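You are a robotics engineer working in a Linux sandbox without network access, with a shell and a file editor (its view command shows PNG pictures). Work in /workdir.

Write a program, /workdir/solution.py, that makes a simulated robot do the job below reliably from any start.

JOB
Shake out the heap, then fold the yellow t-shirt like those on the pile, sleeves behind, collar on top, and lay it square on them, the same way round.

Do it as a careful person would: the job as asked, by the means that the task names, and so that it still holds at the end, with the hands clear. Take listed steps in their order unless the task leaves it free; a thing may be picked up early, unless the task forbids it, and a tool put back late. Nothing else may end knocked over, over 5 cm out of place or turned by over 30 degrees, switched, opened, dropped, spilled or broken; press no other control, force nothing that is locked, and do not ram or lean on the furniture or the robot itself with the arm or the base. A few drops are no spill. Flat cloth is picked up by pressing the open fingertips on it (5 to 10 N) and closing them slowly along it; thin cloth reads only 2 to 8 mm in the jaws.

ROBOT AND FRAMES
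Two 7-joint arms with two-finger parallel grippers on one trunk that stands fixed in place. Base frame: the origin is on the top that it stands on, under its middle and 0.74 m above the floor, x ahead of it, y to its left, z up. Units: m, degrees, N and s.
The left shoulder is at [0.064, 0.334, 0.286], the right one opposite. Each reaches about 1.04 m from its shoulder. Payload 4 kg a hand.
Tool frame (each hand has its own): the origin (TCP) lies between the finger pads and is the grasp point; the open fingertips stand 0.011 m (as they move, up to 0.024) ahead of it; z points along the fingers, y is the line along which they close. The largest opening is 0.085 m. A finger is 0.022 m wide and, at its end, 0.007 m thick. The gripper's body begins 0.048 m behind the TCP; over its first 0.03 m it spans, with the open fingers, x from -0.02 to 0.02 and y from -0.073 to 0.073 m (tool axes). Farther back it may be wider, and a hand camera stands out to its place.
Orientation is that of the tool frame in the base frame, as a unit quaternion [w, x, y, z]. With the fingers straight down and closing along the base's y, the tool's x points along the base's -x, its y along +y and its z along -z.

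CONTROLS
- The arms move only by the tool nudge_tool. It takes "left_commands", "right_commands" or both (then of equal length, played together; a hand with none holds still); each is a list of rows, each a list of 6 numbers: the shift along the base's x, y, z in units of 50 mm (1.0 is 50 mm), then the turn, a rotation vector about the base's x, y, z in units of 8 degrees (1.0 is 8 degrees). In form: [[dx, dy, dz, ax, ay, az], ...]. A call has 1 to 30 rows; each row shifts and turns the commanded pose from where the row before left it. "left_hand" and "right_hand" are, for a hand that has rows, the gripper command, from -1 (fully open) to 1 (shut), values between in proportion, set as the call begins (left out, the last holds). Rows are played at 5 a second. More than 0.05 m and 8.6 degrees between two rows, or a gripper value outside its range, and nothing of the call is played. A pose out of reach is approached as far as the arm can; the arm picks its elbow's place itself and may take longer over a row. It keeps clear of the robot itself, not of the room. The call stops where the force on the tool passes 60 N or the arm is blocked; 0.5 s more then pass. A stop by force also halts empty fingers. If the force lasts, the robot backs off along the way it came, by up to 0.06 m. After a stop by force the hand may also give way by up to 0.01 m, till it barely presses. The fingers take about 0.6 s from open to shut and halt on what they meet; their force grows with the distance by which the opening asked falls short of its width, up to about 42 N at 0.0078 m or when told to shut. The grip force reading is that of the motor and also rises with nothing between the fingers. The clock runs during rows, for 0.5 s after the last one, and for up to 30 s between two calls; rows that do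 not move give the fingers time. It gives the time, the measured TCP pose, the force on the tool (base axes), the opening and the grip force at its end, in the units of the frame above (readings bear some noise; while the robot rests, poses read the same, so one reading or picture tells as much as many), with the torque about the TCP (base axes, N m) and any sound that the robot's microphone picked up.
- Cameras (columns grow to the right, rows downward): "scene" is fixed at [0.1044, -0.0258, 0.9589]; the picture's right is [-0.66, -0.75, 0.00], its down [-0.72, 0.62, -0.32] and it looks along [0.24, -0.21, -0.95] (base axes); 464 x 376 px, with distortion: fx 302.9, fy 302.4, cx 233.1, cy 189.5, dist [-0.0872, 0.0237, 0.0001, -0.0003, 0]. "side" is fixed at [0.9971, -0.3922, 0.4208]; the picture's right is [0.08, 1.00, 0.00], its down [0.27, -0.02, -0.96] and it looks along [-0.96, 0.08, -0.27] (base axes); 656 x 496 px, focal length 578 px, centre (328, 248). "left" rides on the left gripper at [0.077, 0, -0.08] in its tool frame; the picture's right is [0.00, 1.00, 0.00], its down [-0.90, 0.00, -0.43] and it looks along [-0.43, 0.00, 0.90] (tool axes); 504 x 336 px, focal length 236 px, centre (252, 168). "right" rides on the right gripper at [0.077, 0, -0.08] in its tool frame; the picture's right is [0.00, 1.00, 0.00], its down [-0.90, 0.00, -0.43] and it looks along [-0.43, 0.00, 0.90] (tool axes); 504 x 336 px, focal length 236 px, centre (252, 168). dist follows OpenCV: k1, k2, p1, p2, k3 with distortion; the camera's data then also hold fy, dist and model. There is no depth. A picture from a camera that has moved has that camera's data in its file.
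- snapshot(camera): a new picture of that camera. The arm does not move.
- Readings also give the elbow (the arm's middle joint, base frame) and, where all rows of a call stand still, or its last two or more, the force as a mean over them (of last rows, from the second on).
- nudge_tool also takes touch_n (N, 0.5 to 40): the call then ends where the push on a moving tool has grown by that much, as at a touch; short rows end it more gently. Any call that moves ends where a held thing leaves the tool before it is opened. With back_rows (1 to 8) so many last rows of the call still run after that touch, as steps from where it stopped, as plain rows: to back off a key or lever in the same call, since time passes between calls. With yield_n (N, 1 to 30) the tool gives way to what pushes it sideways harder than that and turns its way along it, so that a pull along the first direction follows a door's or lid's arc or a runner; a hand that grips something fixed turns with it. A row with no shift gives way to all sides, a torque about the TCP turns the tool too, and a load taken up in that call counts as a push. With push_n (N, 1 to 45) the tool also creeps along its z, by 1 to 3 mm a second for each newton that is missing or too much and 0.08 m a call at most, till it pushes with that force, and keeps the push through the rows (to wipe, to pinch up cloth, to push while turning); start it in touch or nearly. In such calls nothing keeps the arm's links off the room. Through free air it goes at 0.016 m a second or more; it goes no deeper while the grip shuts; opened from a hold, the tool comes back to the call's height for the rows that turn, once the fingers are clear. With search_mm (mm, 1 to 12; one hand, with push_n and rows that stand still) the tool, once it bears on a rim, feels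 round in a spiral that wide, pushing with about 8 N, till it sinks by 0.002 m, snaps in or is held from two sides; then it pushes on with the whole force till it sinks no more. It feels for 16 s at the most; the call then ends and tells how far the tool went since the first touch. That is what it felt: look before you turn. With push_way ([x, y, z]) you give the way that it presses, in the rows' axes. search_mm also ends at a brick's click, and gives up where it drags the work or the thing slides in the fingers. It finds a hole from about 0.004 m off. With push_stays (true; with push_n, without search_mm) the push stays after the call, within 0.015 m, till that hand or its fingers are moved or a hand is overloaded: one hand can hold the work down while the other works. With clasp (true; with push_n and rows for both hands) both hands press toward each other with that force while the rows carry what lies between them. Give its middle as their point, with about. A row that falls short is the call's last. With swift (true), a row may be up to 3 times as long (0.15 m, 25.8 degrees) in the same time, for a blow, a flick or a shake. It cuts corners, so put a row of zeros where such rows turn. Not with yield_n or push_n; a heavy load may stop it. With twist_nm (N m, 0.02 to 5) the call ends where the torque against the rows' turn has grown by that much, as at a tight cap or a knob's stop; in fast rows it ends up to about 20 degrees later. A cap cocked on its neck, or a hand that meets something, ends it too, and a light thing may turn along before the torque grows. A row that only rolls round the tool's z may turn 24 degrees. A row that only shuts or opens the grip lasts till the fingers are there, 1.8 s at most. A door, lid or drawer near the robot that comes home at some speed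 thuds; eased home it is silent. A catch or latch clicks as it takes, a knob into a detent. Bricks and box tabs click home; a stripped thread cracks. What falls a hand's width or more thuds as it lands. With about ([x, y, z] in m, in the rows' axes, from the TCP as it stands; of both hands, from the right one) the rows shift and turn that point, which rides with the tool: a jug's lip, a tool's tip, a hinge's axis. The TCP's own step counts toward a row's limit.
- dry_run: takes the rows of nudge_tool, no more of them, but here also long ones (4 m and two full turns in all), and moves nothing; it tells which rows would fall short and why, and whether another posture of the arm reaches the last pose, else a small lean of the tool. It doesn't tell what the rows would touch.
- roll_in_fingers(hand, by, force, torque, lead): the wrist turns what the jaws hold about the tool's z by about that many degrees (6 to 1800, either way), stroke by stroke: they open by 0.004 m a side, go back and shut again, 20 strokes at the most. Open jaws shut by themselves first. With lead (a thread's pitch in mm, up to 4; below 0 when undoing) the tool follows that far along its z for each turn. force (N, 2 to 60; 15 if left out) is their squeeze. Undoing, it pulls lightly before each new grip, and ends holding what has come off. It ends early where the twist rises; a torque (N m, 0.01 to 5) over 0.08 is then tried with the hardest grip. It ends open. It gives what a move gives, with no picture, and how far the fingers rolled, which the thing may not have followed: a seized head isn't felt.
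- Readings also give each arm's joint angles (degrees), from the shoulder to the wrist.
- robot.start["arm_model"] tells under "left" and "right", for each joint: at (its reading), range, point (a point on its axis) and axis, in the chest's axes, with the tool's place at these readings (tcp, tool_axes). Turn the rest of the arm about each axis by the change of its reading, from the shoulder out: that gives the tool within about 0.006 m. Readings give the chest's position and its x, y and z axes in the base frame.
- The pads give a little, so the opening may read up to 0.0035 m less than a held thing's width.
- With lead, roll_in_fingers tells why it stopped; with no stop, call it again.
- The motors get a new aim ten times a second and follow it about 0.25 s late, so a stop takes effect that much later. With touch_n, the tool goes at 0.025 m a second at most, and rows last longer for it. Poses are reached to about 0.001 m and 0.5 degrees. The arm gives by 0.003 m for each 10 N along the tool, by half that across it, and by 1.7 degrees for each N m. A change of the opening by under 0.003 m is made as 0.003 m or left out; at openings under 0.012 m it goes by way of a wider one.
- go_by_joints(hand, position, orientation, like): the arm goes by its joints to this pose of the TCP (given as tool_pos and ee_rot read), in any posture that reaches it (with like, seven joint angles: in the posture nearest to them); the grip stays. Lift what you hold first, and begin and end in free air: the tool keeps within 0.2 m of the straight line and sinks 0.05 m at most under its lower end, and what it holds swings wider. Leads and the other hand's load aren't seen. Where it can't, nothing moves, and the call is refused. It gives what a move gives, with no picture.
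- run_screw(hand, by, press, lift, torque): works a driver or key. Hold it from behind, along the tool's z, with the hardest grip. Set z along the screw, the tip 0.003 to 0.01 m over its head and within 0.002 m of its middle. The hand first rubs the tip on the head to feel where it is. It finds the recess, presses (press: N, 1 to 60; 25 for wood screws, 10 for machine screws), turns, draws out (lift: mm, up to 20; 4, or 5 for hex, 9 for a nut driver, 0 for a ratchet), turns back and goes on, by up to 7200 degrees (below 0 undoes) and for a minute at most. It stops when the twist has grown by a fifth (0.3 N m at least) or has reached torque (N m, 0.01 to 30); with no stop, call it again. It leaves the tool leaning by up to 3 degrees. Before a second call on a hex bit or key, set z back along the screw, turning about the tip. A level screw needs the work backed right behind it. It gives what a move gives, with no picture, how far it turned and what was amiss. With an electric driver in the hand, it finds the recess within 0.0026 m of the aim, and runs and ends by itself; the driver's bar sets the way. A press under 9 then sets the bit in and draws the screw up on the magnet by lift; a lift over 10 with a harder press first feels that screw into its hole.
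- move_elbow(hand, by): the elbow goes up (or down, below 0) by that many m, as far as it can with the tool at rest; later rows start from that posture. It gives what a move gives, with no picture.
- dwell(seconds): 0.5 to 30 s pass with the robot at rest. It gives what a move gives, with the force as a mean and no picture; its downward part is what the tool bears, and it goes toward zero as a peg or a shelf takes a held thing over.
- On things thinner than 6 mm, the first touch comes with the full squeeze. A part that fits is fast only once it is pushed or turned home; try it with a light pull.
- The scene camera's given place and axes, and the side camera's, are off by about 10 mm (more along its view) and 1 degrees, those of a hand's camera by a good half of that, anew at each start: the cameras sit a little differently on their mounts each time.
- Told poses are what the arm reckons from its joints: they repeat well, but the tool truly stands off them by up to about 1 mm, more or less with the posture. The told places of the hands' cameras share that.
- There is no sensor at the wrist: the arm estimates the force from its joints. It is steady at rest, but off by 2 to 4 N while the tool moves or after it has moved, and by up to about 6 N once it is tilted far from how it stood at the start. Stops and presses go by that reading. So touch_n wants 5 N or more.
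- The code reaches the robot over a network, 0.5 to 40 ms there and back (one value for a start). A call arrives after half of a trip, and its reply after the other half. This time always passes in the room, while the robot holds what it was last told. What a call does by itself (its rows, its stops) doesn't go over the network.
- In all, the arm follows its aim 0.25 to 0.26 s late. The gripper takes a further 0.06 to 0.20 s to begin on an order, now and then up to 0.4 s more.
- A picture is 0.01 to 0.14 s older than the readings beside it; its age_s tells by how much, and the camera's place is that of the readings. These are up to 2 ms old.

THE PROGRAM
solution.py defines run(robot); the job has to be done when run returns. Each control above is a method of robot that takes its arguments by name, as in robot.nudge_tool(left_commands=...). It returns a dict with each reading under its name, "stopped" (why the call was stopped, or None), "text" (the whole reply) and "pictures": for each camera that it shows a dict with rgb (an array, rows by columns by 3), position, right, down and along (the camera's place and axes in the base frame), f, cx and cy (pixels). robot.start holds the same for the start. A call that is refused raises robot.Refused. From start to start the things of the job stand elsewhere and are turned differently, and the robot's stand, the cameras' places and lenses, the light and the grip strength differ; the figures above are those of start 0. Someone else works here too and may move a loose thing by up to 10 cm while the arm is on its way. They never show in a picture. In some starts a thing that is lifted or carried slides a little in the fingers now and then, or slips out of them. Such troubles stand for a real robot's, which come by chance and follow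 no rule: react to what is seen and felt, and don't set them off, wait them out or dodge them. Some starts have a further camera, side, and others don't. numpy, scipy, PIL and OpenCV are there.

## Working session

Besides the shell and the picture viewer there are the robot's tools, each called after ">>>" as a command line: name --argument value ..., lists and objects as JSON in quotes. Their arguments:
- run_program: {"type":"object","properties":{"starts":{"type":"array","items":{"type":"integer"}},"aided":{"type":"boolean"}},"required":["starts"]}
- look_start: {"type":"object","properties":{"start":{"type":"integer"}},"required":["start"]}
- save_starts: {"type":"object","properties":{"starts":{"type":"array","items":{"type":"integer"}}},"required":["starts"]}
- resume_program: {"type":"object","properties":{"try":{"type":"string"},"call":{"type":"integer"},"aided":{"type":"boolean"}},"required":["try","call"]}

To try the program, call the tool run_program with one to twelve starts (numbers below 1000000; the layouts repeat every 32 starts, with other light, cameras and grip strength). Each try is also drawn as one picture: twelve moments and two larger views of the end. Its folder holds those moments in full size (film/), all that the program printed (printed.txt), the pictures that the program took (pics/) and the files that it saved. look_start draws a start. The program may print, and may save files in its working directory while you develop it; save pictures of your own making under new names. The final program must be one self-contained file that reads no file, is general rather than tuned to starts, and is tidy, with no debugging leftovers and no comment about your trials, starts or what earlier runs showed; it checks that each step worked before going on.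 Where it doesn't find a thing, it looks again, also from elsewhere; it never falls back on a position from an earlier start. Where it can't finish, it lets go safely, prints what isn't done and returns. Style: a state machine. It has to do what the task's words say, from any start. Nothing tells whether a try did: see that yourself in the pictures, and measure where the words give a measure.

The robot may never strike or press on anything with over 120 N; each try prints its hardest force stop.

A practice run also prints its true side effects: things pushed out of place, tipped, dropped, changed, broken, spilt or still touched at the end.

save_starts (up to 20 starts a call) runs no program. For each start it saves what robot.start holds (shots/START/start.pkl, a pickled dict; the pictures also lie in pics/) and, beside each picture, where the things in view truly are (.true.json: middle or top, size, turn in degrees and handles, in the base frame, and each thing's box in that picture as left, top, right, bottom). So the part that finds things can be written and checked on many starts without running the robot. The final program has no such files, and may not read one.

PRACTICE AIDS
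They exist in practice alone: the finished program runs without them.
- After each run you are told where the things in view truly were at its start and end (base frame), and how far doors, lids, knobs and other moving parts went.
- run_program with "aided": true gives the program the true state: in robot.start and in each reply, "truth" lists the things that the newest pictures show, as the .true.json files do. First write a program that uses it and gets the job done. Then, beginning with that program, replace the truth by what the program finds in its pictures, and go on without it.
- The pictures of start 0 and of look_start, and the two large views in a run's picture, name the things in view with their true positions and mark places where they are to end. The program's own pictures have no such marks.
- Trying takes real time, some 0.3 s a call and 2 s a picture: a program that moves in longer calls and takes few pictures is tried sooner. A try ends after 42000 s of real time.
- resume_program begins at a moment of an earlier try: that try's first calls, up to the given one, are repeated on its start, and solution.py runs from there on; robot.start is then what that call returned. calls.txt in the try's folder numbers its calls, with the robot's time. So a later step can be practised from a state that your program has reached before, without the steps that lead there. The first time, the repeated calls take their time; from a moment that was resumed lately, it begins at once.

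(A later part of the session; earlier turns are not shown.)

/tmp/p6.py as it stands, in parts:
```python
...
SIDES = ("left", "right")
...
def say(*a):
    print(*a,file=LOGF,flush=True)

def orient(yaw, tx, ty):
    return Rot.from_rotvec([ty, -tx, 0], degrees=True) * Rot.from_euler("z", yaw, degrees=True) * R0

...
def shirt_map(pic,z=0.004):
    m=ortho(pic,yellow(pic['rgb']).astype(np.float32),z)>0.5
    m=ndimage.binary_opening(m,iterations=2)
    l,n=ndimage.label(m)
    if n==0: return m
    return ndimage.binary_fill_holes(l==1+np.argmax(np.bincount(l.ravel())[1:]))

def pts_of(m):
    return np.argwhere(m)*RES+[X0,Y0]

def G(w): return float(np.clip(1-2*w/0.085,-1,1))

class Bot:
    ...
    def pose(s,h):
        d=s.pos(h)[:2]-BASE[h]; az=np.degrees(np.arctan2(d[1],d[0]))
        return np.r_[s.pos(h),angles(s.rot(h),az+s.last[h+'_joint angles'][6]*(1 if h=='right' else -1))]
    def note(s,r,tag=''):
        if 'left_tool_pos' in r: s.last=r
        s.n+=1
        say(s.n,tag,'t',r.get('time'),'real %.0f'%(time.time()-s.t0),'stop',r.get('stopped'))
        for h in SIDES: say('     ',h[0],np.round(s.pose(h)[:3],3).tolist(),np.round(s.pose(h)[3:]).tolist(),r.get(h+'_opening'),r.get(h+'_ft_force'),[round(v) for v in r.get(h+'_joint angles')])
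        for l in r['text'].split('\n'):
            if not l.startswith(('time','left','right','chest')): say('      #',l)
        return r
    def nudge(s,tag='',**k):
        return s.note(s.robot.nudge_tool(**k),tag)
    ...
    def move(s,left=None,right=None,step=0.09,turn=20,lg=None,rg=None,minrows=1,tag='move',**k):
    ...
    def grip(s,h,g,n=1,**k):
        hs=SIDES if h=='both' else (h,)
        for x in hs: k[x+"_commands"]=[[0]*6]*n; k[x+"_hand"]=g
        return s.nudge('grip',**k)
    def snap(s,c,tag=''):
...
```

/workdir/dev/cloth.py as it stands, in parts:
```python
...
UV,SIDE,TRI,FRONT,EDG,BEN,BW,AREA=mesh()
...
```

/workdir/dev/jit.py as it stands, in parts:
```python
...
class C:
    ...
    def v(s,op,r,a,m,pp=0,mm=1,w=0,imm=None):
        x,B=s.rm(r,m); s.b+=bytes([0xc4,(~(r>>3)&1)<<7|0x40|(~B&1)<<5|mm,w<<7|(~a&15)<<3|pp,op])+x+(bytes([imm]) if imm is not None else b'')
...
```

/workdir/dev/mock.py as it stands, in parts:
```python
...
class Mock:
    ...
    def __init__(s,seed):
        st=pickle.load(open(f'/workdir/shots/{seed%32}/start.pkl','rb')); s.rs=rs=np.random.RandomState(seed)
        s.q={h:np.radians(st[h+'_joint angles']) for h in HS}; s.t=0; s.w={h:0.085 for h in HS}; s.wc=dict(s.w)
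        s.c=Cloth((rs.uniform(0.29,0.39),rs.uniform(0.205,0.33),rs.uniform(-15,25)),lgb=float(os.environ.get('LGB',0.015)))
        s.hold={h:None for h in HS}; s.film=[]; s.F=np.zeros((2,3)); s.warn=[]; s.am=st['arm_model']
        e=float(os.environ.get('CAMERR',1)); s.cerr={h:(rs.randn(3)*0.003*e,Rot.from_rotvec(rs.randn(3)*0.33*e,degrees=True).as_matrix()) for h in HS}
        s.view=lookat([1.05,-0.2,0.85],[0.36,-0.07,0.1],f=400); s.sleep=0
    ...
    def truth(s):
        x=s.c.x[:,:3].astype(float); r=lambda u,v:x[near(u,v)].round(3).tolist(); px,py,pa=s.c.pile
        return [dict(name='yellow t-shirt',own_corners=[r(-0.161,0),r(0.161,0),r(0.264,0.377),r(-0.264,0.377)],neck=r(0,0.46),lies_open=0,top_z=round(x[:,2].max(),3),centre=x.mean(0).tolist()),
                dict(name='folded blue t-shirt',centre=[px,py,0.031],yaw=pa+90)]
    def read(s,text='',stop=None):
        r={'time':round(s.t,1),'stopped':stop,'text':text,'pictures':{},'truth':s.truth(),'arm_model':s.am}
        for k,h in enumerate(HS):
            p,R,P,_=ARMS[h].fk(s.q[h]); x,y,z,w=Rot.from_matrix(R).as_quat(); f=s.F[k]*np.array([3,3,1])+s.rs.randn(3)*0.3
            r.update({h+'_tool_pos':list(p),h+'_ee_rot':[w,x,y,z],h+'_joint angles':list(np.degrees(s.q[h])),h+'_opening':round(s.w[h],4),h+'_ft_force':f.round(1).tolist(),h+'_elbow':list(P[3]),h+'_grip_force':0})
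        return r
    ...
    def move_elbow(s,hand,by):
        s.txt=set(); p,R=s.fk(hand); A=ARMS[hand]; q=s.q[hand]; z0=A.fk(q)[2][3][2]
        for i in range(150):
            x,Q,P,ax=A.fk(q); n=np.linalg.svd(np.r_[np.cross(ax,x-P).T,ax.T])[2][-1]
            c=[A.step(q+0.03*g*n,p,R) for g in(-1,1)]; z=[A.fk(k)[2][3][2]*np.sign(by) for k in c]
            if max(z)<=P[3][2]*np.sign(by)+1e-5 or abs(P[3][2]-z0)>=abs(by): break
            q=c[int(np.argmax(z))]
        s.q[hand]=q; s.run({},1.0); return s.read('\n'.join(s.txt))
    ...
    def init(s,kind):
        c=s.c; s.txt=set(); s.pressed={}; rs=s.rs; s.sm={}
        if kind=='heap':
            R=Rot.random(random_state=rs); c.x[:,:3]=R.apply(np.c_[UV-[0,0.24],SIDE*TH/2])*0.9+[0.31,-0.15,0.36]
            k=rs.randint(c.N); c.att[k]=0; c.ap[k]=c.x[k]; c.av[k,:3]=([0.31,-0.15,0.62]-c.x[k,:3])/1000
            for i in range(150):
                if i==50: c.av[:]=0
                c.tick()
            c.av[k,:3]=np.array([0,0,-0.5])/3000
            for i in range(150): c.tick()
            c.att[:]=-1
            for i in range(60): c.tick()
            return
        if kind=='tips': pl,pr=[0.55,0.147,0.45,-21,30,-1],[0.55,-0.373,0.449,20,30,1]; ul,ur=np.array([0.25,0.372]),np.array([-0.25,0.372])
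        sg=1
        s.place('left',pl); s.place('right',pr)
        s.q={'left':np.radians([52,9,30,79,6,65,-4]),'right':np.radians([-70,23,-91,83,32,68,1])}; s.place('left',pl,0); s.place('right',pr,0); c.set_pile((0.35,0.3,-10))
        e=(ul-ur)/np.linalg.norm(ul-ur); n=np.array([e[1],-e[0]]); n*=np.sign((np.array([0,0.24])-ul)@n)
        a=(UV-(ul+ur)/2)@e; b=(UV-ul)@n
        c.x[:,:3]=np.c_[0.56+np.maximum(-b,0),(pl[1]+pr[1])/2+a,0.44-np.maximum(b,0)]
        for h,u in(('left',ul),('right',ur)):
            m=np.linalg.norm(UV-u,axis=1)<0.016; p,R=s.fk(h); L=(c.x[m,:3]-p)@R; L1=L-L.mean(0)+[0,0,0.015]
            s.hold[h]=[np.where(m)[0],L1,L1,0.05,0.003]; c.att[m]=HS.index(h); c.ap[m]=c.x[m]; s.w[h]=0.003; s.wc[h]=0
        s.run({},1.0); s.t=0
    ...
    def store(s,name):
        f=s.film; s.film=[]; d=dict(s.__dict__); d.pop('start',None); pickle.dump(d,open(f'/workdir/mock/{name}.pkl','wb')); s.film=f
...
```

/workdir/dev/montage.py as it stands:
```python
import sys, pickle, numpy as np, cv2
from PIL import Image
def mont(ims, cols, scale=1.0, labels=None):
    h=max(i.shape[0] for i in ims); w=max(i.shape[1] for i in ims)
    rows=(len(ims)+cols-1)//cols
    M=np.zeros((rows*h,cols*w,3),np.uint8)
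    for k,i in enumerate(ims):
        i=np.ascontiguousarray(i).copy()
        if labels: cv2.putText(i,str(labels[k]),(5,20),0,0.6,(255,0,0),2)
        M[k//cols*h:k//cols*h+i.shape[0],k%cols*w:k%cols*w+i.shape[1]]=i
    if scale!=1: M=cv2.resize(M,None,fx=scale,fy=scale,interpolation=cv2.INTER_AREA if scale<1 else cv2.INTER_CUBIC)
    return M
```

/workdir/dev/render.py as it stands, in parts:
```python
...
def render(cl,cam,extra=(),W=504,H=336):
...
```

View /workdir/view/a.png

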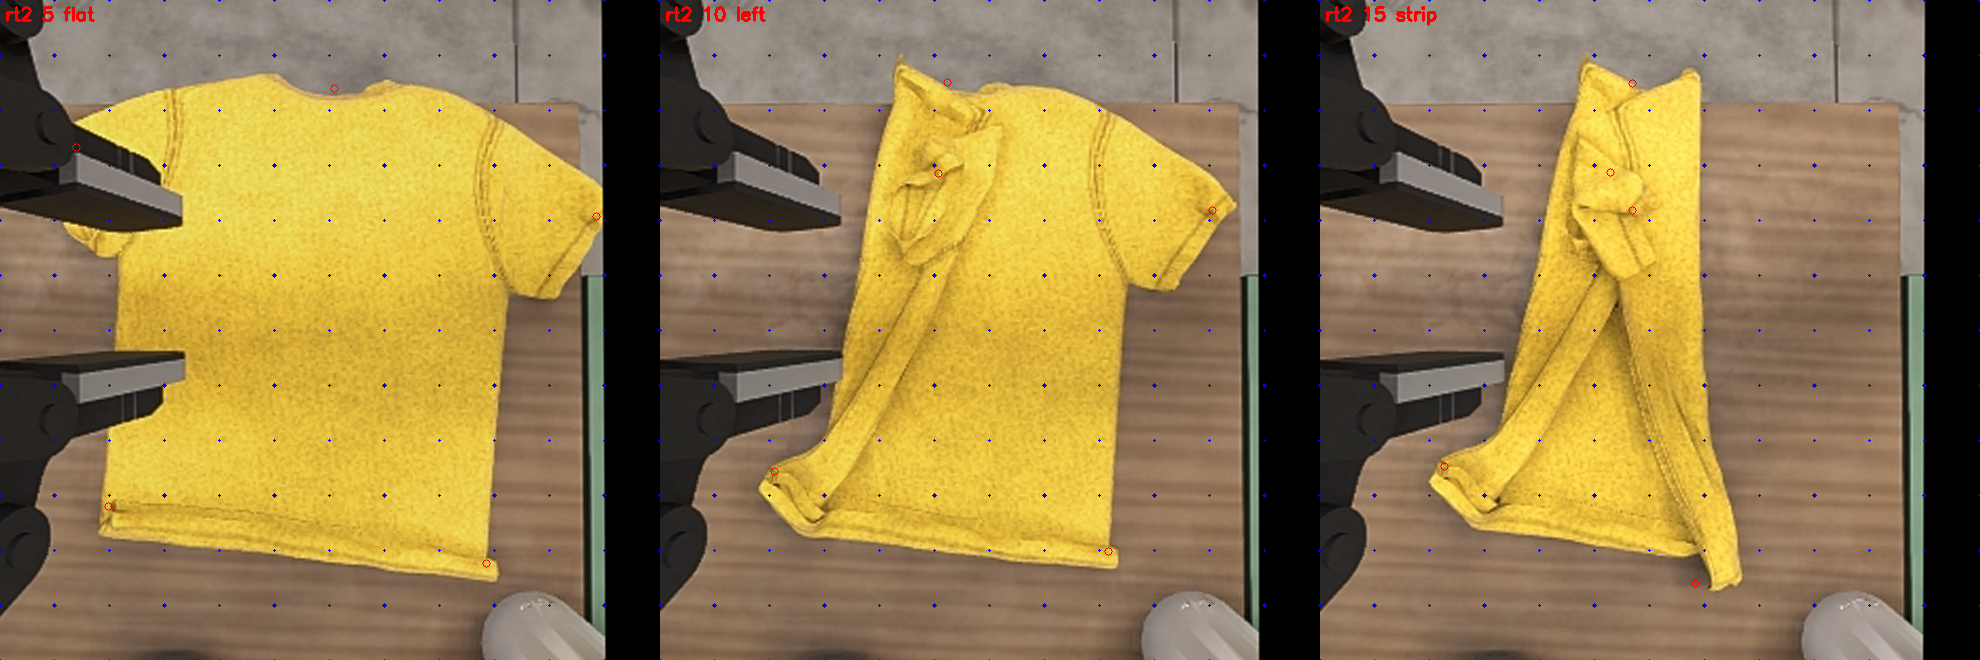

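```bash
cd /workdir; cat > dev/exp7.py <<'E'
import os
def unit(deg): return np.array([np.cos(np.radians(deg)),np.sin(np.radians(deg))])
def head(v): return np.degrees(np.arctan2(v[1],v[0]))
class Frame:
    def __init__(s,o,phi): s.o=np.array(o,float); s.phi=phi; s.ev=unit(phi); s.eu=unit(phi+90)
    def xy(s,u,v): return s.o+u*s.eu+v*s.ev
    def uv(s,p): d=np.array(p)[...,:2]-s.o; return np.stack([d@s.eu,d@s.ev],-1)
    def P(s,u,v,z,yaw,tu=0,tv=0): return P(*s.xy(u,v),z,s.phi+yaw,*(tu*s.eu+tv*s.ev))
    def T(s,*a): return tip(s.P(*a))
UP=lambda z:P(0,0,z)
class Stop(Exception): pass
def elbow(b,h):
    if abs(b.last[h+'_joint angles'][2])>35: b.note(b.robot.move_elbow(hand=h,by=0.3),'elbow')
def tip(p): return p-P(*(0.024*orient(*p[3:]).apply([0,0,1])))
def pinch(b,poses,w=0.036,via={},lift=0.06,z0=0.0,slack={}):
    k={h[0]+'g':G(w) for h in poses}
    b.move(**{h:via.get(h,[])+[p+UP(lift+z0)] for h,p in poses.items()},**k,tag='hover')
    for h in poses: elbow(b,h)
    for h in poses: b.snap(h,'hover')
    b.move(**{h:p+UP(0.003+z0+0.011*np.sin(np.radians(np.linalg.norm(p[4:])))) for h,p in poses.items()},tag='approach',step=0.03)
    b.nudge('press',push_n=7,**{h+'_commands':[[0]*6,[0]*6,[float(v)/0.05 for v in slack.get(h,(0,0))]+[0]*4] for h in poses})
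    b.grip('both' if len(poses)==2 else list(poses)[0],1,1,push_n=7)
    for h in poses: b.snap(h,'pinched')
    if min(b.last[h+'_opening'] for h in poses)<0.0008:
        b.snap('side','empty'); raise Stop()
def corners(b,tag):
    b.snap('side',tag); return np.array(b.truth['own_corners'])
def let_go(b,paths,w=0.024):
    b.grip('both' if len(paths)==2 else list(paths)[0],G(w),1)
    b.move(**paths,tag='clear',step=0.06)
def look(b,tag,x=0.30,y=-0.12,z=0.5):
    b.move(right=[b.pose('right')*[1,1,0,1,1,1]+UP(0.22),P(x,y,z,0,11,0)],left=[b.pose('left')*[1,1,0,1,1,1]+UP(0.22),P(0.36,0.3,0.3,0)],rg=-1)
    for h in SIDES: elbow(b,h)
    pic=b.snap('right',tag); corners(b,tag)
    return pts_of(shirt_map(pic,0.008))
def edges(p,phi=-5,lo=0.04,hi=0.22):
    F=Frame(p.mean(0),phi)
    for _ in range(2):
        q=F.uv(p); v0=np.percentile(q[:,1],0.5); V=np.arange(lo,hi,0.01)+v0
        E=np.array([(lambda u:(u.min(),u.max()))(q[np.abs(q[:,1]-v)<0.003,0]) for v in V])
        a,c=np.polyfit(V,E.mean(1),1); F=Frame(F.xy(c+a*v0,v0),F.phi+np.degrees(np.arctan(a)))
    q=F.uv(p); prof=[(lambda u:np.round([u.min(),u.max()],3).tolist() if len(u) else None)(q[np.abs(q[:,1]-v)<0.003,0]) for v in np.arange(0.01,0.48,0.04)]
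    say('edges',F.o.round(3),round(F.phi,1),'len',q[:,1].max().round(3),prof)
    return F,q

def s_tips(b):
    YC=-0.16; half=0.24
    W=[(0.63,0.43,25),(0.62,0.3,15),(0.5,0.2,5),(0.36,0.13,-5),(0.24,0.08,-20)]
    go=lambda V:b.move(left=[P(x,YC+half,z,-10,t) for x,z,t in V],right=[P(x,YC-half,z,10,t) for x,z,t in V],step=0.07)
    go(W); c=corners(b,'tips'); e=c[:2,0].max()-0.53
    if e>0: go([(max(0.24-e*1.2,0.18),0.08,-30)])
    let_go(b,{h:[b.pose(h)+P(0.02,0,0.12)] for h in SIDES},0.03)
def s_hem(b):
    c=corners(b,'tips'); l,r=sorted(c[:2,:2],key=lambda p:-p[1]); F=Frame((l+r)/2,head(l-r)-90); d=np.linalg.norm(l-r)/2-0.01
    pinch(b,{'left':F.T(d,-0.01,0,135),'right':F.T(-d,-0.01,0,-135)},slack={'left':-0.012*F.eu,'right':0.012*F.eu})
    T=Frame((0.125,-0.11),-6); d=0.153
    def way(W): return dict(left=[T.T(d+e,v,z,y,0,t) for v,z,y,t,e in W],right=[T.T(-d-e,v,z,-y,0,t) for v,z,y,t,e in W])
    b.move(**way([(0.36,0.18,110,10,0),(0.39,0.5,90,35,0)]),step=0.08)
    b.snap('side','hemhold')
    b.move(**way([(0.52,0.48,90,35,0),(0.51,0.28,90,15,0),(0.38,0.16,80,0,0),(0.2,0.08,60,-15,0),(0.1,0.045,45,-25,0),(0.035,0.018,45,-33,-0.003)]),step=0.07)
    b.snap('side','draped'); b.snap('left','draped')
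    let_go(b,way([(0.025,0.024,45,-33,0.008),(0.005,0.02,45,-36,0.026),(0.005,0.1,45,-36,0.026)]))
def side_way(F,sg,m,v,yaw,tv,lean0=0,lean=35,uf=0.109,z1=0.016,shift=0.018):
    """m: material point at the inner finger; F: frame before the pinch"""
    u1=2*uf-m; zt=min(0.04,0.02+0.15*(m-u1))
    f=lambda u,z,t:F.T(sg*(u+shift),v,z,yaw,sg*t,tv)
    way=[f(m-0.008,zt*0.7,lean0),f(m-0.03,zt,lean0+(lean-lean0)*0.2),f(u1+0.02,zt,lean),f(u1,z1,lean)]
    return way,[f(u1-0.012,z1+0.008,lean),f(u1-0.03,z1+0.015,lean),f(u1-0.03,0.12,lean)]
def cuff(q,sg):
    k=q[(q[:,1]>0.27)]; t=k[np.argmax(k@[sg*0.97,0.24])]; k=k[np.abs(k[:,1]-(t[1]-0.022))<0.008]
    return np.array([(k[:,0]*sg).max(),t[1]-0.022])
def hem_edge(q,sg): return (q[np.abs(q[:,1]-0.035)<0.005,0]*sg).max()
def s_left(b):
    F,q=edges(look(b,'flat')); uh=hem_edge(q,1); us,vs=cuff(q,1); say('left',uh,us,vs)
    if q[:,1].max()<0.4 or us<0.2: raise Stop()
    H=F.T(uh-0.003,0.028,0,0,0,-15); S=F.T(us-0.005,vs,0,0)
    pinch(b,{'left':H,'right':S},via={'left':[F.T(uh+0.05,0.1,0.25,0,0,-15)],'right':[F.T(0.1,vs,0.3,0)]})
    h,h2=side_way(F,1,uh-0.021,0.028,0,-15); s,s2=side_way(F,1,us-0.023,vs,0,0)
    b.move(left=h,right=s,step=0.04,turn=8)
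    b.snap('side','fold'); b.snap('left','fold')
    let_go(b,dict(left=h2,right=s2))
def half_frame(p):
    F,q=edges(p); V=np.arange(0.04,0.22,0.01); E=[q[np.abs(q[:,1]-v)<0.003,0].min() for v in V]; a,c=np.polyfit(V,E,1)
    F=Frame(F.xy(c,0),F.phi+np.degrees(np.arctan(a))); F=Frame(F.xy(0.175,0),F.phi); return F,F.uv(p)
def s_right(b):
    F,q=half_frame(look(b,'left')); us,vs=cuff(q,-1); say('right',us,vs,F.o,F.phi)
    pinch(b,{'right':F.T(-us+0.005,vs,0,0)})
    s,s2=side_way(F,-1,us-0.023,vs,0,0,z1=0.024)
    b.move(right=s,step=0.04,turn=8); b.snap('side','fold')
    let_go(b,dict(right=s2))
    p=look(b,'sleeve'); edges(p); c=np.array(b.truth['own_corners']); r=min(c[:2],key=lambda p:p[1]); F=Frame(F.xy(-0.018,0),F.phi); u,v=F.uv(r); say('corner',u,v,r)
    if u>-0.075: return
    q=F.uv(p); uh=hem_edge(q,-1)
    if -u<uh-0.02: raise Stop()
    pinch(b,{'right':F.T(-uh+0.003,0.028,0,0,0,-27)},via={'right':[F.T(-uh,0.1,0.25,0,0,-27)]})
    h,h2=side_way(F,-1,0.154,0.028,0,-27,shift=0.01)
    b.move(right=h,step=0.04,turn=8); b.snap('side','fold')
    let_go(b,dict(right=h2))
def s_half(b):
    F,q=edges(look(b,'strip'),hi=0.4); wd=np.ptp(q[:,0]); hem=q[np.abs(q[:,1]-0.025)<0.005,0]
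    if wd>0.26: raise Stop()
    ul,ur=hem.max()-0.024,hem.min()+0.024
    def both(W): return dict(left=[F.T(ul,v,z,-90,tu,tv) for v,z,tu,tv in W],right=[F.T(ur,v,z,-90,tu,tv) for v,z,tu,tv in W])
    k=both([(0.12,0.25,-18,0),(0.006,0,-18,0)])
    pinch(b,{h:v[1] for h,v in k.items()},via={h:v[:1] for h,v in k.items()},w=0.04,z0=0.004)
    b.move(**both([(0.015,0.04,-18,0),(0.08,0.085,-14,0),(0.22,0.11,-5,0)]),step=0.048,turn=8)
    b.snap('left','mid'); b.snap('side','mid')
    b.move(**both([(0.36,0.09,0,-5),(0.405,0.035,0,-15)]),step=0.048,turn=8)
    b.snap('side','half')
    let_go(b,both([(0.417,0.043,0,-15),(0.44,0.05,0,-10),(0.44,0.14,0,0)]))
def rect(p):
    (cx,cy),_,a=cv2.minAreaRect((p*1000).astype(np.float32)); F=Frame((cx/1000,cy/1000),(a+45)%90-45); q=F.uv(p)
    lo,hi=np.percentile(q,0.2,axis=0),np.percentile(q,99.8,axis=0); say('rect',F.o,F.phi,lo,hi)
    return Frame(F.xy((lo[0]+hi[0])/2,lo[1]),F.phi),hi-lo
def s_carry(b):
    F,size=rect(look(b,'packet',0.4,-0.11,0.36)); d=0.078
    def both(W): return dict(left=[f.T(d,v,z,90,-8,tv) for f,v,z,tv in W],right=[f.T(-d,v,z,-90,8,tv) for f,v,z,tv in W])
    q=both([(F,0,0.2,0),(F,0.012,0,0)])
    pinch(b,{h:v[1] for h,v in q.items()},via={h:v[:1] for h,v in q.items()},w=0.055,z0=0.01)
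    T=Frame((0.344,0.289),-18) if 'ST' not in os.environ else Frame((0.35,0.3),-10)
    b.move(**both([(F,0.02,0.08,0),(F,0.07,0.2,0),(F,0.1,0.32,0)]),step=0.048,turn=8)
    b.snap('side','lifted')
    b.move(**both([(T,0.0,0.32,-15),(T,-0.14,0.30,-25)]),step=0.048,turn=8)
    b.snap('side','over'); b.snap('scene','over')
    b.move(**both([(T,-0.14,0.26,-25),(T,-0.08,0.215,-20),(T,0.01,0.15,-15),(T,0.07,0.095,-15),(T,0.1,0.058,-20)]),step=0.035,turn=8)
    b.snap('scene','placed'); b.snap('side','placed')
    let_go(b,both([(T,0.115,0.07,-20),(T,0.14,0.085,-20),(T,0.14,0.16,-10)]),0.035)
    b.move(left=P(T.o[0]-0.03,T.o[1],0.36,0,11),right=P(0.5,-0.2,0.25,-30),lg=-1)
    b.snap('left','end'); b.snap('scene','end'); b.snap('side','end')
STAGES=[s_tips,s_hem,s_left,s_right,s_half,s_carry]
def run(robot):
    b=Bot(robot); a,z=map(int,os.environ.get('ST','0,6').split(','))
    try:
        for k in range(a,z):
            say('STAGE',k); STAGES[k](b)
            if 'ST' in os.environ: robot.store('st%d'%(k+1))
    except Stop: print('stopped in stage',k)
E
sed -n 186,265p dev/cloth.py; sed -n 117,167p dev/cloth.py
```

```text
def mesh(h=0.0145):
    K={k:np.array(v) for k,v in KEY.items()}
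    def seg(a,b): n=max(1,round(np.linalg.norm(b-a)/h)); return [a+(b-a)*i/n for i in range(n)]
    panels=[]
    for dip in (0.055,0.015):
        half=[]
        for a,b,seam in [(np.zeros(2),K['hem'],0),(K['hem'],K['pit'],1),(K['pit'],K['cuff'],1),(K['cuff'],K['tip'],0),(K['tip'],K['sh'],1),(K['sh'],K['neck'],1)]:
            half+=[(p,seam or (i==0 and a[0]>0)) for i,p in enumerate(seg(a,b))]
        nn=6 if dip>0.03 else 4
        for i in range(nn):
            an=np.pi/2*i/nn; f=np.cos(an) if dip>0.03 else 1-i/nn
            half.append((np.array([K['neck'][0]*f,K['neck'][1]-dip*np.sqrt(1-f*f)]),i==0))
        loop=half+[(np.array([0,K['neck'][1]-dip]),0)]+[(p*[-1,1],s) for p,s in half[:0:-1]]
        bp=np.array([p for p,_ in loop]); poly=(bp*1000).astype(np.float32)
        g=np.array([((i+0.5*(j%2))*h,(j+0.0)*h*0.866) for j in range(45) for i in range(-22,23)])
        g=g[[cv2.pointPolygonTest(poly,tuple(map(float,p*1000)),True)>h*600 for p in g]]
        uv=np.r_[bp,g]
        for it in range(12):
            T=Delaunay(uv).simplices
            T=T[[cv2.pointPolygonTest(poly,tuple(map(float,uv[t].mean(0)*1000)),True)>0.5 for t in T]]
            S=np.zeros_like(uv); c=np.zeros(len(uv))
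            for k in range(3): np.add.at(S,T[:,k],uv[T].mean(1)); np.add.at(c,T[:,k],1)
            uv[len(bp):]=(S/c[:,None])[len(bp):]
        panels.append((uv,T,np.r_[[bool(s) for _,s in loop],np.zeros(len(g),bool)]))
    (u0,T0,s0),(u1,T1,s1)=panels
    idx=np.zeros(len(u1),int); idx[s1]=cKDTree(u0).query(u1[s1])[1]; idx[~s1]=len(u0)+np.arange((~s1).sum())
    uv=np.r_[u0,u1[~s1]]; side=np.r_[np.where(s0,0,1),-np.ones((~s1).sum())]
    T1=idx[T1][:,::-1]; T=np.r_[T0,T1]; front=np.arange(len(T))<len(T0)
    if ONE: uv,T=u1,panels[1][1]; side=np.zeros(len(uv)); front=np.ones(len(T),bool)
    ed={}
    for ti,t in enumerate(T):
        for k in range(3): ed.setdefault(tuple(sorted((t[k],t[(k+1)%3]))),[]).append((t[(k+2)%3],front[ti]))
    E=np.array(list(ed)); B=[];W=[]
    cr=lambda a,b:abs(a[0]*b[1]-a[1]*b[0]); cot=lambda a,b:a@b/cr(a,b)
    for (a,b),o in ed.items():
        for f in (True,False):
            oo=[q for q,ff in o if ff==f]
            if len(oo)==2:
                c,d=oo; e0=uv[b]-uv[a]; e1=uv[c]-uv[a]; e2=uv[d]-uv[a]; e3=uv[c]-uv[b]; e4=uv[d]-uv[b]
                c1,c2,c3,c4=cot(e0,e1),cot(e0,e2),cot(-e0,e3),cot(-e0,e4)
                B.append((a,b,c,d)); W.append(np.array([c3+c4,c1+c2,-c1-c3,-c2-c4])*np.sqrt(2/(cr(e0,e1)+cr(e0,e2))))
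    area=sum(cr(uv[t[1]]-uv[t[0]],uv[t[2]]-uv[t[0]]) for t in T)/2
    return uv,side,T,front,E[np.random.RandomState(0).permutation(len(E))],np.array(B),np.array(W),area
UV,SIDE,TRI,FRONT,EDG,BEN,BW,AREA=mesh()
f32=lambda a:np.ascontiguousarray(a,np.float32); i32=lambda a:np.ascontiguousarray(a,np.int32)
def v4(a): a=np.atleast_2d(a); return f32(np.c_[a,np.zeros(len(a))])
UV4=v4(np.c_[UV,SIDE*0.05])
class Cloth:
    RHO=0.34 if ONE else 0.17
    def __init__(s,pile=(0.35,0.28,0.0),lgb=0.016,mu=0.45,muc=0.5):
        N=len(UV); s.N=N; s.m=s.RHO*AREA/N
        s.x=v4(np.c_[UV,0.004+SIDE*TH/2]); s.xp=s.x.copy(); s.v=s.x*0; s.nrm=s.x*0
        s.T,s.E,s.B,s.bw=i32(TRI),i32(EDG),i32(BEN),f32(BW); s.rest=f32(np.linalg.norm(UV[EDG[:,0]]-UV[EDG[:,1]],axis=1))
        s.n=i32([N,len(TRI),len(EDG),len(BEN),0,0,0]); s.att=-np.ones(N,np.int32); s.ap=s.x*0; s.av=s.x*0; s.frc=np.zeros((2,4),np.float32)
        s.th=np.full(N,TH,np.float32); s.th0=s.th.copy(); s.th0[SIDE==0]=TH*(1 if ONE else 0.5)
        s.par=f32([s.RHO*9.81*lgb**3/s.m*1.2,0.5,mu,muc,1.0,2.5,1.0,0.0015,2e-4,0.05]); s.set_pile(pile); s.alloc(); s.bad=np.zeros(N,np.int32); s.k=0
    def alloc(s):
        M=len(EDG); z=lambda *n:np.zeros(n,np.int32); f=lambda *n:np.zeros(n,np.float32)
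        s.w=dict(mid=f(M,4),key=z(M),start=z(8194),order=z(M),srt=f(M,4),VT=z(2*MAXP),EE=z(2*MAXP),ci=z(4*MAXC),cw=f(6*MAXC),cn=f(MAXC,4))
    def __getstate__(s): return {k:v for k,v in s.__dict__.items() if k!='w'}
    def __setstate__(s,d): s.__dict__.update(d); s.alloc()
    def set_pile(s,p):
        s.pile=p; c,sn=np.cos(np.radians(p[2])),np.sin(np.radians(p[2])); r=0.011
        s.box=v4([[0.15,0.134,-0.02],[0.4-r,0.516-r,0.02-r],[1,0,0],[0,1,0],[0.07,-0.87,-0.02],[0.32-r,0.5-r,0.02-r],[1,0,0],[0,1,0],
                  [p[0],p[1],0.0],[0.122-r,0.1075-r,0.041-r],[c,sn,0],[-sn,c,0],[0.06,-0.33,0],[0.06,0.33,0],[0,0,0]])
    def tick(s):
        "10 ms"
        w=s.w; s.frc[:]=0; s.th[:]=s.th0; s.th[s.att>=0]=0.0005
        for k in range(5):
            if k==0 or (k==3 and np.abs(s.v).max()>0.5): broad(s.x,s.T,s.E,s.n,w['mid'],w['key'],w['start'],w['order'],w['srt'],w['VT'],w['EE'],UV4)
            if k==0:
                s.bad[s.bad>0]-=1; s.k+=1
                if s.k%2: crossing(s.x,s.T,s.E,s.n,w['start'],w['order'],w['srt'],s.bad); m=s.bad[s.E].max(1)==6; s.bad[s.E[m]]=np.maximum(s.bad[s.E[m]],5)
            narrow(s.x,s.T,s.E,s.n,w['VT'],w['EE'],w['ci'],w['cw'],w['cn'],s.th,s.bad)
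            step(s.x,s.xp,s.v,s.nrm,s.n,s.E,s.rest,s.B,s.bw,w['ci'],w['cw'],w['cn'],s.att,s.ap,s.av,s.frc,s.box,s.par,s.T)
        return s.frc[:,:3]*s.m/DT**2/20
def near(u,v,side=None):
    d=np.linalg.norm(UV-[u,v],axis=1)
    if side is not None: d=d+(SIDE!=side)
    return int(d.argmin())
def step(x:'v',xp:'v',v:'v',nrm:'v',n:'i',E:'i',rest:'f',B:'i',bw:'f',ci:'i',cw:'f',cn:'v',att:'i',ap:'v',av:'v',frc:'v',box:'v',par:'f',T:'i'):
    N=n[0]
    for i in range(N): nrm[i]=vec(0.0,0.0,1e-9)
    for t in range(n[1]):
        a=T[3*t]; b=T[3*t+1]; c=T[3*t+2]
        q=cross(x[b]-x[a],x[c]-x[a]); nrm[a]+=q; nrm[b]+=q; nrm[c]+=q
    for i in range(N):
        q=nrm[i]; q=q/sqrt(dot(q,q)+1e-30); s=dot(v[i],q)
        v[i]=v[i]*(1.0-4.0*DT*par[4])-q*(s*(par[5]*abs(s)+par[6])*4.0*DT)
    for k in range(n[3]):
        o=4*k; a=B[o]; b=B[o+1]; c=B[o+2]; e=B[o+3]
        q=(x[a]*bw[o]+x[b]*bw[o+1]+x[c]*bw[o+2]+x[e]*bw[o+3]+(v[a]*bw[o]+v[b]*bw[o+1]+v[c]*bw[o+2]+v[e]*bw[o+3])*par[7])*(par[0]*4.0*DT)
        v[a]-=q*bw[o]; v[b]-=q*bw[o+1]; v[c]-=q*bw[o+2]; v[e]-=q*bw[o+3]
    g=vec(0.0,0.0,-9.81*DT)
    for sub in range(4):
        for i in range(N):
            xp[i]=x[i]; v[i]+=g; x[i]+=v[i]*DT
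        for k in range(n[2]):
            a=E[2*k]; b=E[2*k+1]; d=x[b]-x[a]
            s=1.0-rest[k]/sqrt(dot(d,d)+1e-12)
            d=d*(max(s,s*par[9])*par[1])
            x[a]+=d; x[b]-=d
        for k in range(n[6]):
            o=4*k; a=ci[o]; b=ci[o+1]; c=ci[o+2]; e=ci[o+3]; o=6*k
            d=x[a]*cw[o]+x[b]*cw[o+1]+x[c]*cw[o+2]+x[e]*cw[o+3]
            h=cw[o+5]-dot(d,cn[k])
            if h>0.0:
                h=min(h*0.5,par[8])
                d-=xp[a]*cw[o]+xp[b]*cw[o+1]+xp[c]*cw[o+2]+xp[e]*cw[o+3]
                d-=cn[k]*dot(d,cn[k])
                d=(cn[k]*h-d*min(0.7,par[3]*h/sqrt(dot(d,d)+1e-20)))*cw[o+4]
                x[a]+=d*cw[o]; x[b]+=d*cw[o+1]; x[c]+=d*cw[o+2]; x[e]+=d*cw[o+3]
        for i in range(N):
            p=x[i]
            if att[i]>=0:
                ap[i]+=av[i]; frc[att[i]]+=p-ap[i]; p=ap[i]
            elif Z(p)<0.05:
                for k in range(3):
                    ax=box[4*k+2]; ay=box[4*k+3]; d=p-box[4*k]
                    d=vec(dot(d,ax),dot(d,ay),Z(d)); hb=box[4*k+1]
                    d-=max(min(d,hb),-hb); s=dot(d,d)
                    if s<0.000144 and s>1e-12:
                        s=sqrt(s); q=(ax*X(d)+ay*Y(d)+vec(0.0,0.0,Z(d)))/s; h=0.012-s
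                        d=p-xp[i]; d-=q*dot(d,q)
                        p+=q*h-d*min(1.0,par[2]*h/sqrt(dot(d,d)+1e-20))
            if X(p)<0.13:
                for k in range(3):
                    d=p-box[12+k]; d=vec(X(d),Y(d),0.0); s=sqrt(dot(d,d))
                    if s<0.048: p+=d*(0.048/s-1.0)
            x[i]=p; v[i]=(p-xp[i])*(1.0/DT)
@jit
```

```bash
cd /workdir; grep -n "KEY=" dev/cloth.py dev/render.py; sed -n 1,7p dev/cloth.py; cat dev/render.py; grep -n "0.161\|0.264" dev/mock.py | cut -c1-120
```

```text
dev/cloth.py:185:KEY=dict(hem=(0.161,0),pit=(0.161,0.305),cuff=(0.213,0.282),tip=(0.264,0.377),sh=(0.161,0.438),neck=(0.058,0.475))
import numpy as np, cv2
from scipy.spatial import Delaunay, cKDTree
from jit import jit
import os
ONE=os.environ.get('TWO')!='1'
DT=0.0005; TH=0.0036 if ONE else 0.0024; MAXC=60000; MAXP=400000; CELL=0.027
@jit
import numpy as np, cv2
from cloth import *
def box(c,h,yaw=0):
    cs,sn=np.cos(np.radians(yaw)),np.sin(np.radians(yaw))
    V=np.array([[a,b,d] for a in(-1,1) for b in(-1,1) for d in(-1,1)])*h@np.array([[cs,sn,0],[-sn,cs,0],[0,0,1]])+c
    return V,np.array([[1,5,7],[1,7,3],[0,1,3],[0,3,2],[4,6,7],[4,7,5],[0,4,5],[0,5,1],[2,3,7],[2,7,6]])
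def tube(a,b,r,n=8):
    a,b=np.array(a,float),np.array(b,float); z=(b-a)/np.linalg.norm(b-a); x=np.cross(z,[0.3,0.5,0.81]); x/=np.linalg.norm(x); y=np.cross(z,x)
    m=4; V=np.array([a+(b-a)*j/m+r*(x*np.cos(t)+y*np.sin(t)) for j in range(m+1) for t in np.arange(n)*2*np.pi/n])
    return V,np.array([t for j in range(m) for i in range(n) for t in([j*n+i,j*n+(i+1)%n,j*n+n+i],[j*n+(i+1)%n,j*n+n+(i+1)%n,j*n+n+i])])
def render(cl,cam,extra=(),W=504,H=336):
    pos,R=np.array(cam['position']),np.array([cam['right'],cam['down'],cam['along']]); f=cam['f']
    jj,ii=np.mgrid[:H,:W]; ray=np.stack([(ii-cam['cx'])/f,(jj-cam['cy'])/f,np.ones((H,W))],-1)@R
    t=-pos[2]/np.where(np.abs(ray[...,2])<1e-6,1e-6,ray[...,2]); p=pos+ray*t[...,None]
    img=np.full((H,W,3),(165,162,155),np.float32); zb=np.zeros((H,W),np.float32)
    for m,c in(((p[...,0]<0.55)&(p[...,0]>-0.25)&(p[...,1]>-0.382)&(p[...,1]<0.65),(150,118,90)),((p[...,0]<0.39)&(p[...,0]>-0.25)&(p[...,1]<-0.385)&(p[...,1]>-1.4),(115,160,130))):
        m&=t>0; img[m]=c; zb[m]=1/(t[m]+0.02)
    V=[cl.x[:,:3].astype(float)];T=[TRI];col=[np.tile([225,185,45],(len(TRI),1))]; n=cl.N
    px,py,pa=cl.pile
    for (v,tt),c in [(box([px,py,0.031],[0.122,0.1075,0.01],pa),(55,105,190)),(box([px-0.01,py-0.005,0.01],[0.122,0.1075,0.01],pa-3),(35,100,60)),(tube([0,0,0],[0,0,1],0.025),(80,85,110)),(tube([0,0,0],[0,0,0.1],0.045),(70,70,80))]+list(extra):
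        V.append(v);T.append(tt+n);n+=len(v);col.append(np.tile(c,(len(tt),1)))
    V=np.vstack(V);T=np.vstack(T);col=np.vstack(col).astype(np.float32)
    q=(V-pos)@R.T; z=np.where(q[:,2]>0.01,1/np.maximum(q[:,2],1e-3),-1)
    ib=-np.ones((H,W),np.int32); bb=np.zeros((H,W,4),np.float32)
    raster(v4(np.c_[cam['cx']+f*q[:,0]*z,cam['cy']+f*q[:,1]*z,z]),i32(T),i32([len(T),W,H]),zb,ib,bb)
    N=np.cross(V[T[:,1]]-V[T[:,0]],V[T[:,2]]-V[T[:,0]]); N/=np.linalg.norm(N,axis=1)[:,None]+1e-12
    facing=np.sum(N*(pos-V[T[:,0]]),1)>0; N*=np.where(facing,1,-1)[:,None]
    sh=0.55+0.45*np.clip(N@np.array([0.3,0.35,0.88]),-0.3,1)
    m=ib>=0; k=ib[m]; c=col[k].copy(); isc=k<len(TRI); kc=k[isc]; b=bb[m][isc]
    uv=UV[TRI[kc,0]]*(1-b[:,:1]-b[:,1:2])+UV[TRI[kc,1]]*b[:,:1]+UV[TRI[kc,2]]*b[:,1:2]
    pr=np.zeros(len(kc),bool)
    for u,v,r in PRINT: pr|=np.hypot(uv[:,0]-u,uv[:,1]-v)<r
    cc=c[isc]; cc[pr&FRONT[kc]&facing[kc]]=(60,150,200); c[isc]=cc
    img[m]=c*sh[k][:,None]
    return np.clip(cv2.GaussianBlur(img,(0,0),0.6)+np.random.randn(H,W,3)*2,0,255).astype(np.uint8)
PRINT=[(0.0,0.3,0.03),(0.045,0.33,0.013),(-0.04,0.27,0.016)]
def lookat(eye,tgt,up=(0,0,1),f=400):
    a=np.array(tgt,float)-eye; a/=np.linalg.norm(a); r=np.cross(a,up); r/=np.linalg.norm(r)
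    return dict(position=np.array(eye,float),right=r,down=np.cross(a,r),along=a,f=f,cx=252,cy=168)
38:        return [dict(name='yellow t-shirt',own_corners=[r(-0.161,0),r(0.161,0),r(0.264,0.377),r(-0.264,0.377)],neck=r
```

```bash
cd /workdir; python3 - <<'E'
s=open('dev/cloth.py').read()
s=s.replace("KEY=dict(hem=(0.161,0),pit=(0.161,0.305),cuff=(0.213,0.282),tip=(0.264,0.377),sh=(0.161,0.438),neck=(0.058,0.475))","KEY=dict(hem=(0.175,0),pit=(0.173,0.295),cuff=(0.214,0.283),tip=(0.253,0.385),sh=(0.15,0.443),neck=(0.056,0.478))")
s=s.replace("box:'v',par:'f',T:'i'):","box:'v',par:'f',T:'i',pl:'f'):")
s=s.replace("""        q=(x[a]*bw[o]+x[b]*bw[o+1]+x[c]*bw[o+2]+x[e]*bw[o+3]+(v[a]""","""        d=nrm[a]+nrm[b]; d=d/sqrt(dot(d,d)+1e-30); q=x[a]*bw[o]+x[b]*bw[o+1]+x[c]*bw[o+2]+x[e]*bw[o+3]; s=dot(q,d)
        pl[k]=min(max(pl[k],s-par[10]),s+par[10]); pl[k]=min(max(pl[k],-par[11]),par[11])
        q=(q-d*pl[k]+(v[a]""")
s=s.replace("0.0015,2e-4,0.05]);","0.0015,2e-4,0.05,float(os.environ.get('KY',0.2)),float(os.environ.get('KM',1.5))]); s.pl=np.zeros(len(BEN),np.float32);")
s=s.replace("s.box,s.par,s.T)","s.box,s.par,s.T,s.pl)")
open('dev/cloth.py','w').write(s)
s=open('dev/mock.py').read()
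s=s.replace("r(-0.161,0),r(0.161,0),r(0.264,0.377),r(-0.264,0.377)","r(-0.175,0),r(0.175,0),r(0.253,0.385),r(-0.253,0.385)").replace("np.array([0.25,0.372]),np.array([-0.25,0.372])","np.array([0.245,0.38]),np.array([-0.245,0.38])").replace("[0.55,0.147,0.45,-21,30,-1],[0.55,-0.373,0.449,20,30,1]","[0.55,0.13,0.45,-21,30,-1],[0.55,-0.358,0.449,20,30,1]").replace("os.environ.get('LGB',0.015)","os.environ.get('LGB',0.02)")
open('dev/mock.py','w').write(s)
s=open('dev/render.py').read()
s=s.replace("PRINT=[(0.0,0.3,0.03),(0.045,0.33,0.013),(-0.04,0.27,0.016)]","PRINT=[(0.0,0.33,0.022),(0.04,0.35,0.01),(-0.04,0.31,0.013)]")
open('dev/render.py','w').write(s)
E
python3 - <<'E'
import sys; sys.path.insert(0,'/workdir/dev')
from cloth import *
r=0.02; x=np.c_[r*np.sin(UV[:,0]/r),UV[:,1],r*np.cos(UV[:,0]/r)]
q=np.linalg.norm((x[BEN]*BW[...,None]).sum(1),axis=1); print(np.percentile(q,[10,50,90]))
E
cat dev/base.py dev/exp7.py > /tmp/p7.py; time ST=0,6 FILM=6 python3 dev/mock.py /tmp/p7.py 2 tips m; grep -E "^(edges|left|right|corner|rect|STAGE)|# ." runs/m/log.txt
```

```text
[0.222454   0.43760076 0.46304282]
stopped in stage 3
m sim 52 real 21 x -0.138 0.305 (-.122 .122) y -0.554 -0.293 (.1075) z -0.063 0.030 neck [ 0.282 -0.41  -0.052]
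[(19.8, 'OWNBASE right'), (21.7, 'OWNBASE right')]
STAGE 0
STAGE 1
      # OWNBASE right
STAGE 2
      # OWNBASE right
edges [ 0.141 -0.111] -6.0 len 0.415 [[-0.164, 0.169], [-0.17, 0.17], [-0.17, 0.172], [-0.17, 0.17], [-0.17, 0.168], [-0.17, 0.171], [-0.168, 0.169], [-0.175, 0.177], [-0.199, 0.201], [-0.219, 0.221], [-0.169, -0.091], None]
left 0.1700647840961048 0.21626937306938115 0.35447689624605616
STAGE 3
edges [ 0.135 -0.135] -5.2 len 0.415 [[-0.127, 0.137], [-0.135, 0.136], [-0.136, 0.135], [-0.136, 0.137], [-0.136, 0.135], [-0.135, 0.136], [-0.135, 0.138], [-0.137, 0.138], [-0.16, 0.137], [-0.183, 0.139], [-0.147, -0.028], None]
right 0.22319547764088116 0.36517236715887097 [ 0.13887771 -0.09569087] -5.236202360076509
edges [ 0.139 -0.119] -4.2 len 0.417 [[-0.113, 0.112], [-0.11, 0.111], [-0.111, 0.11], [-0.11, 0.109], [-0.107, 0.108], [-0.108, 0.109], [-0.107, 0.108], [-0.11, 0.107], [-0.109, 0.108], [-0.108, 0.107], [-0.105, 0.099], None]
corner -0.08777112480027943 -0.00022579017474851727 [ 0.129 -0.201  0.008]
real	0m23.125s
user	0m22.768s
sys	0m0.512s
```

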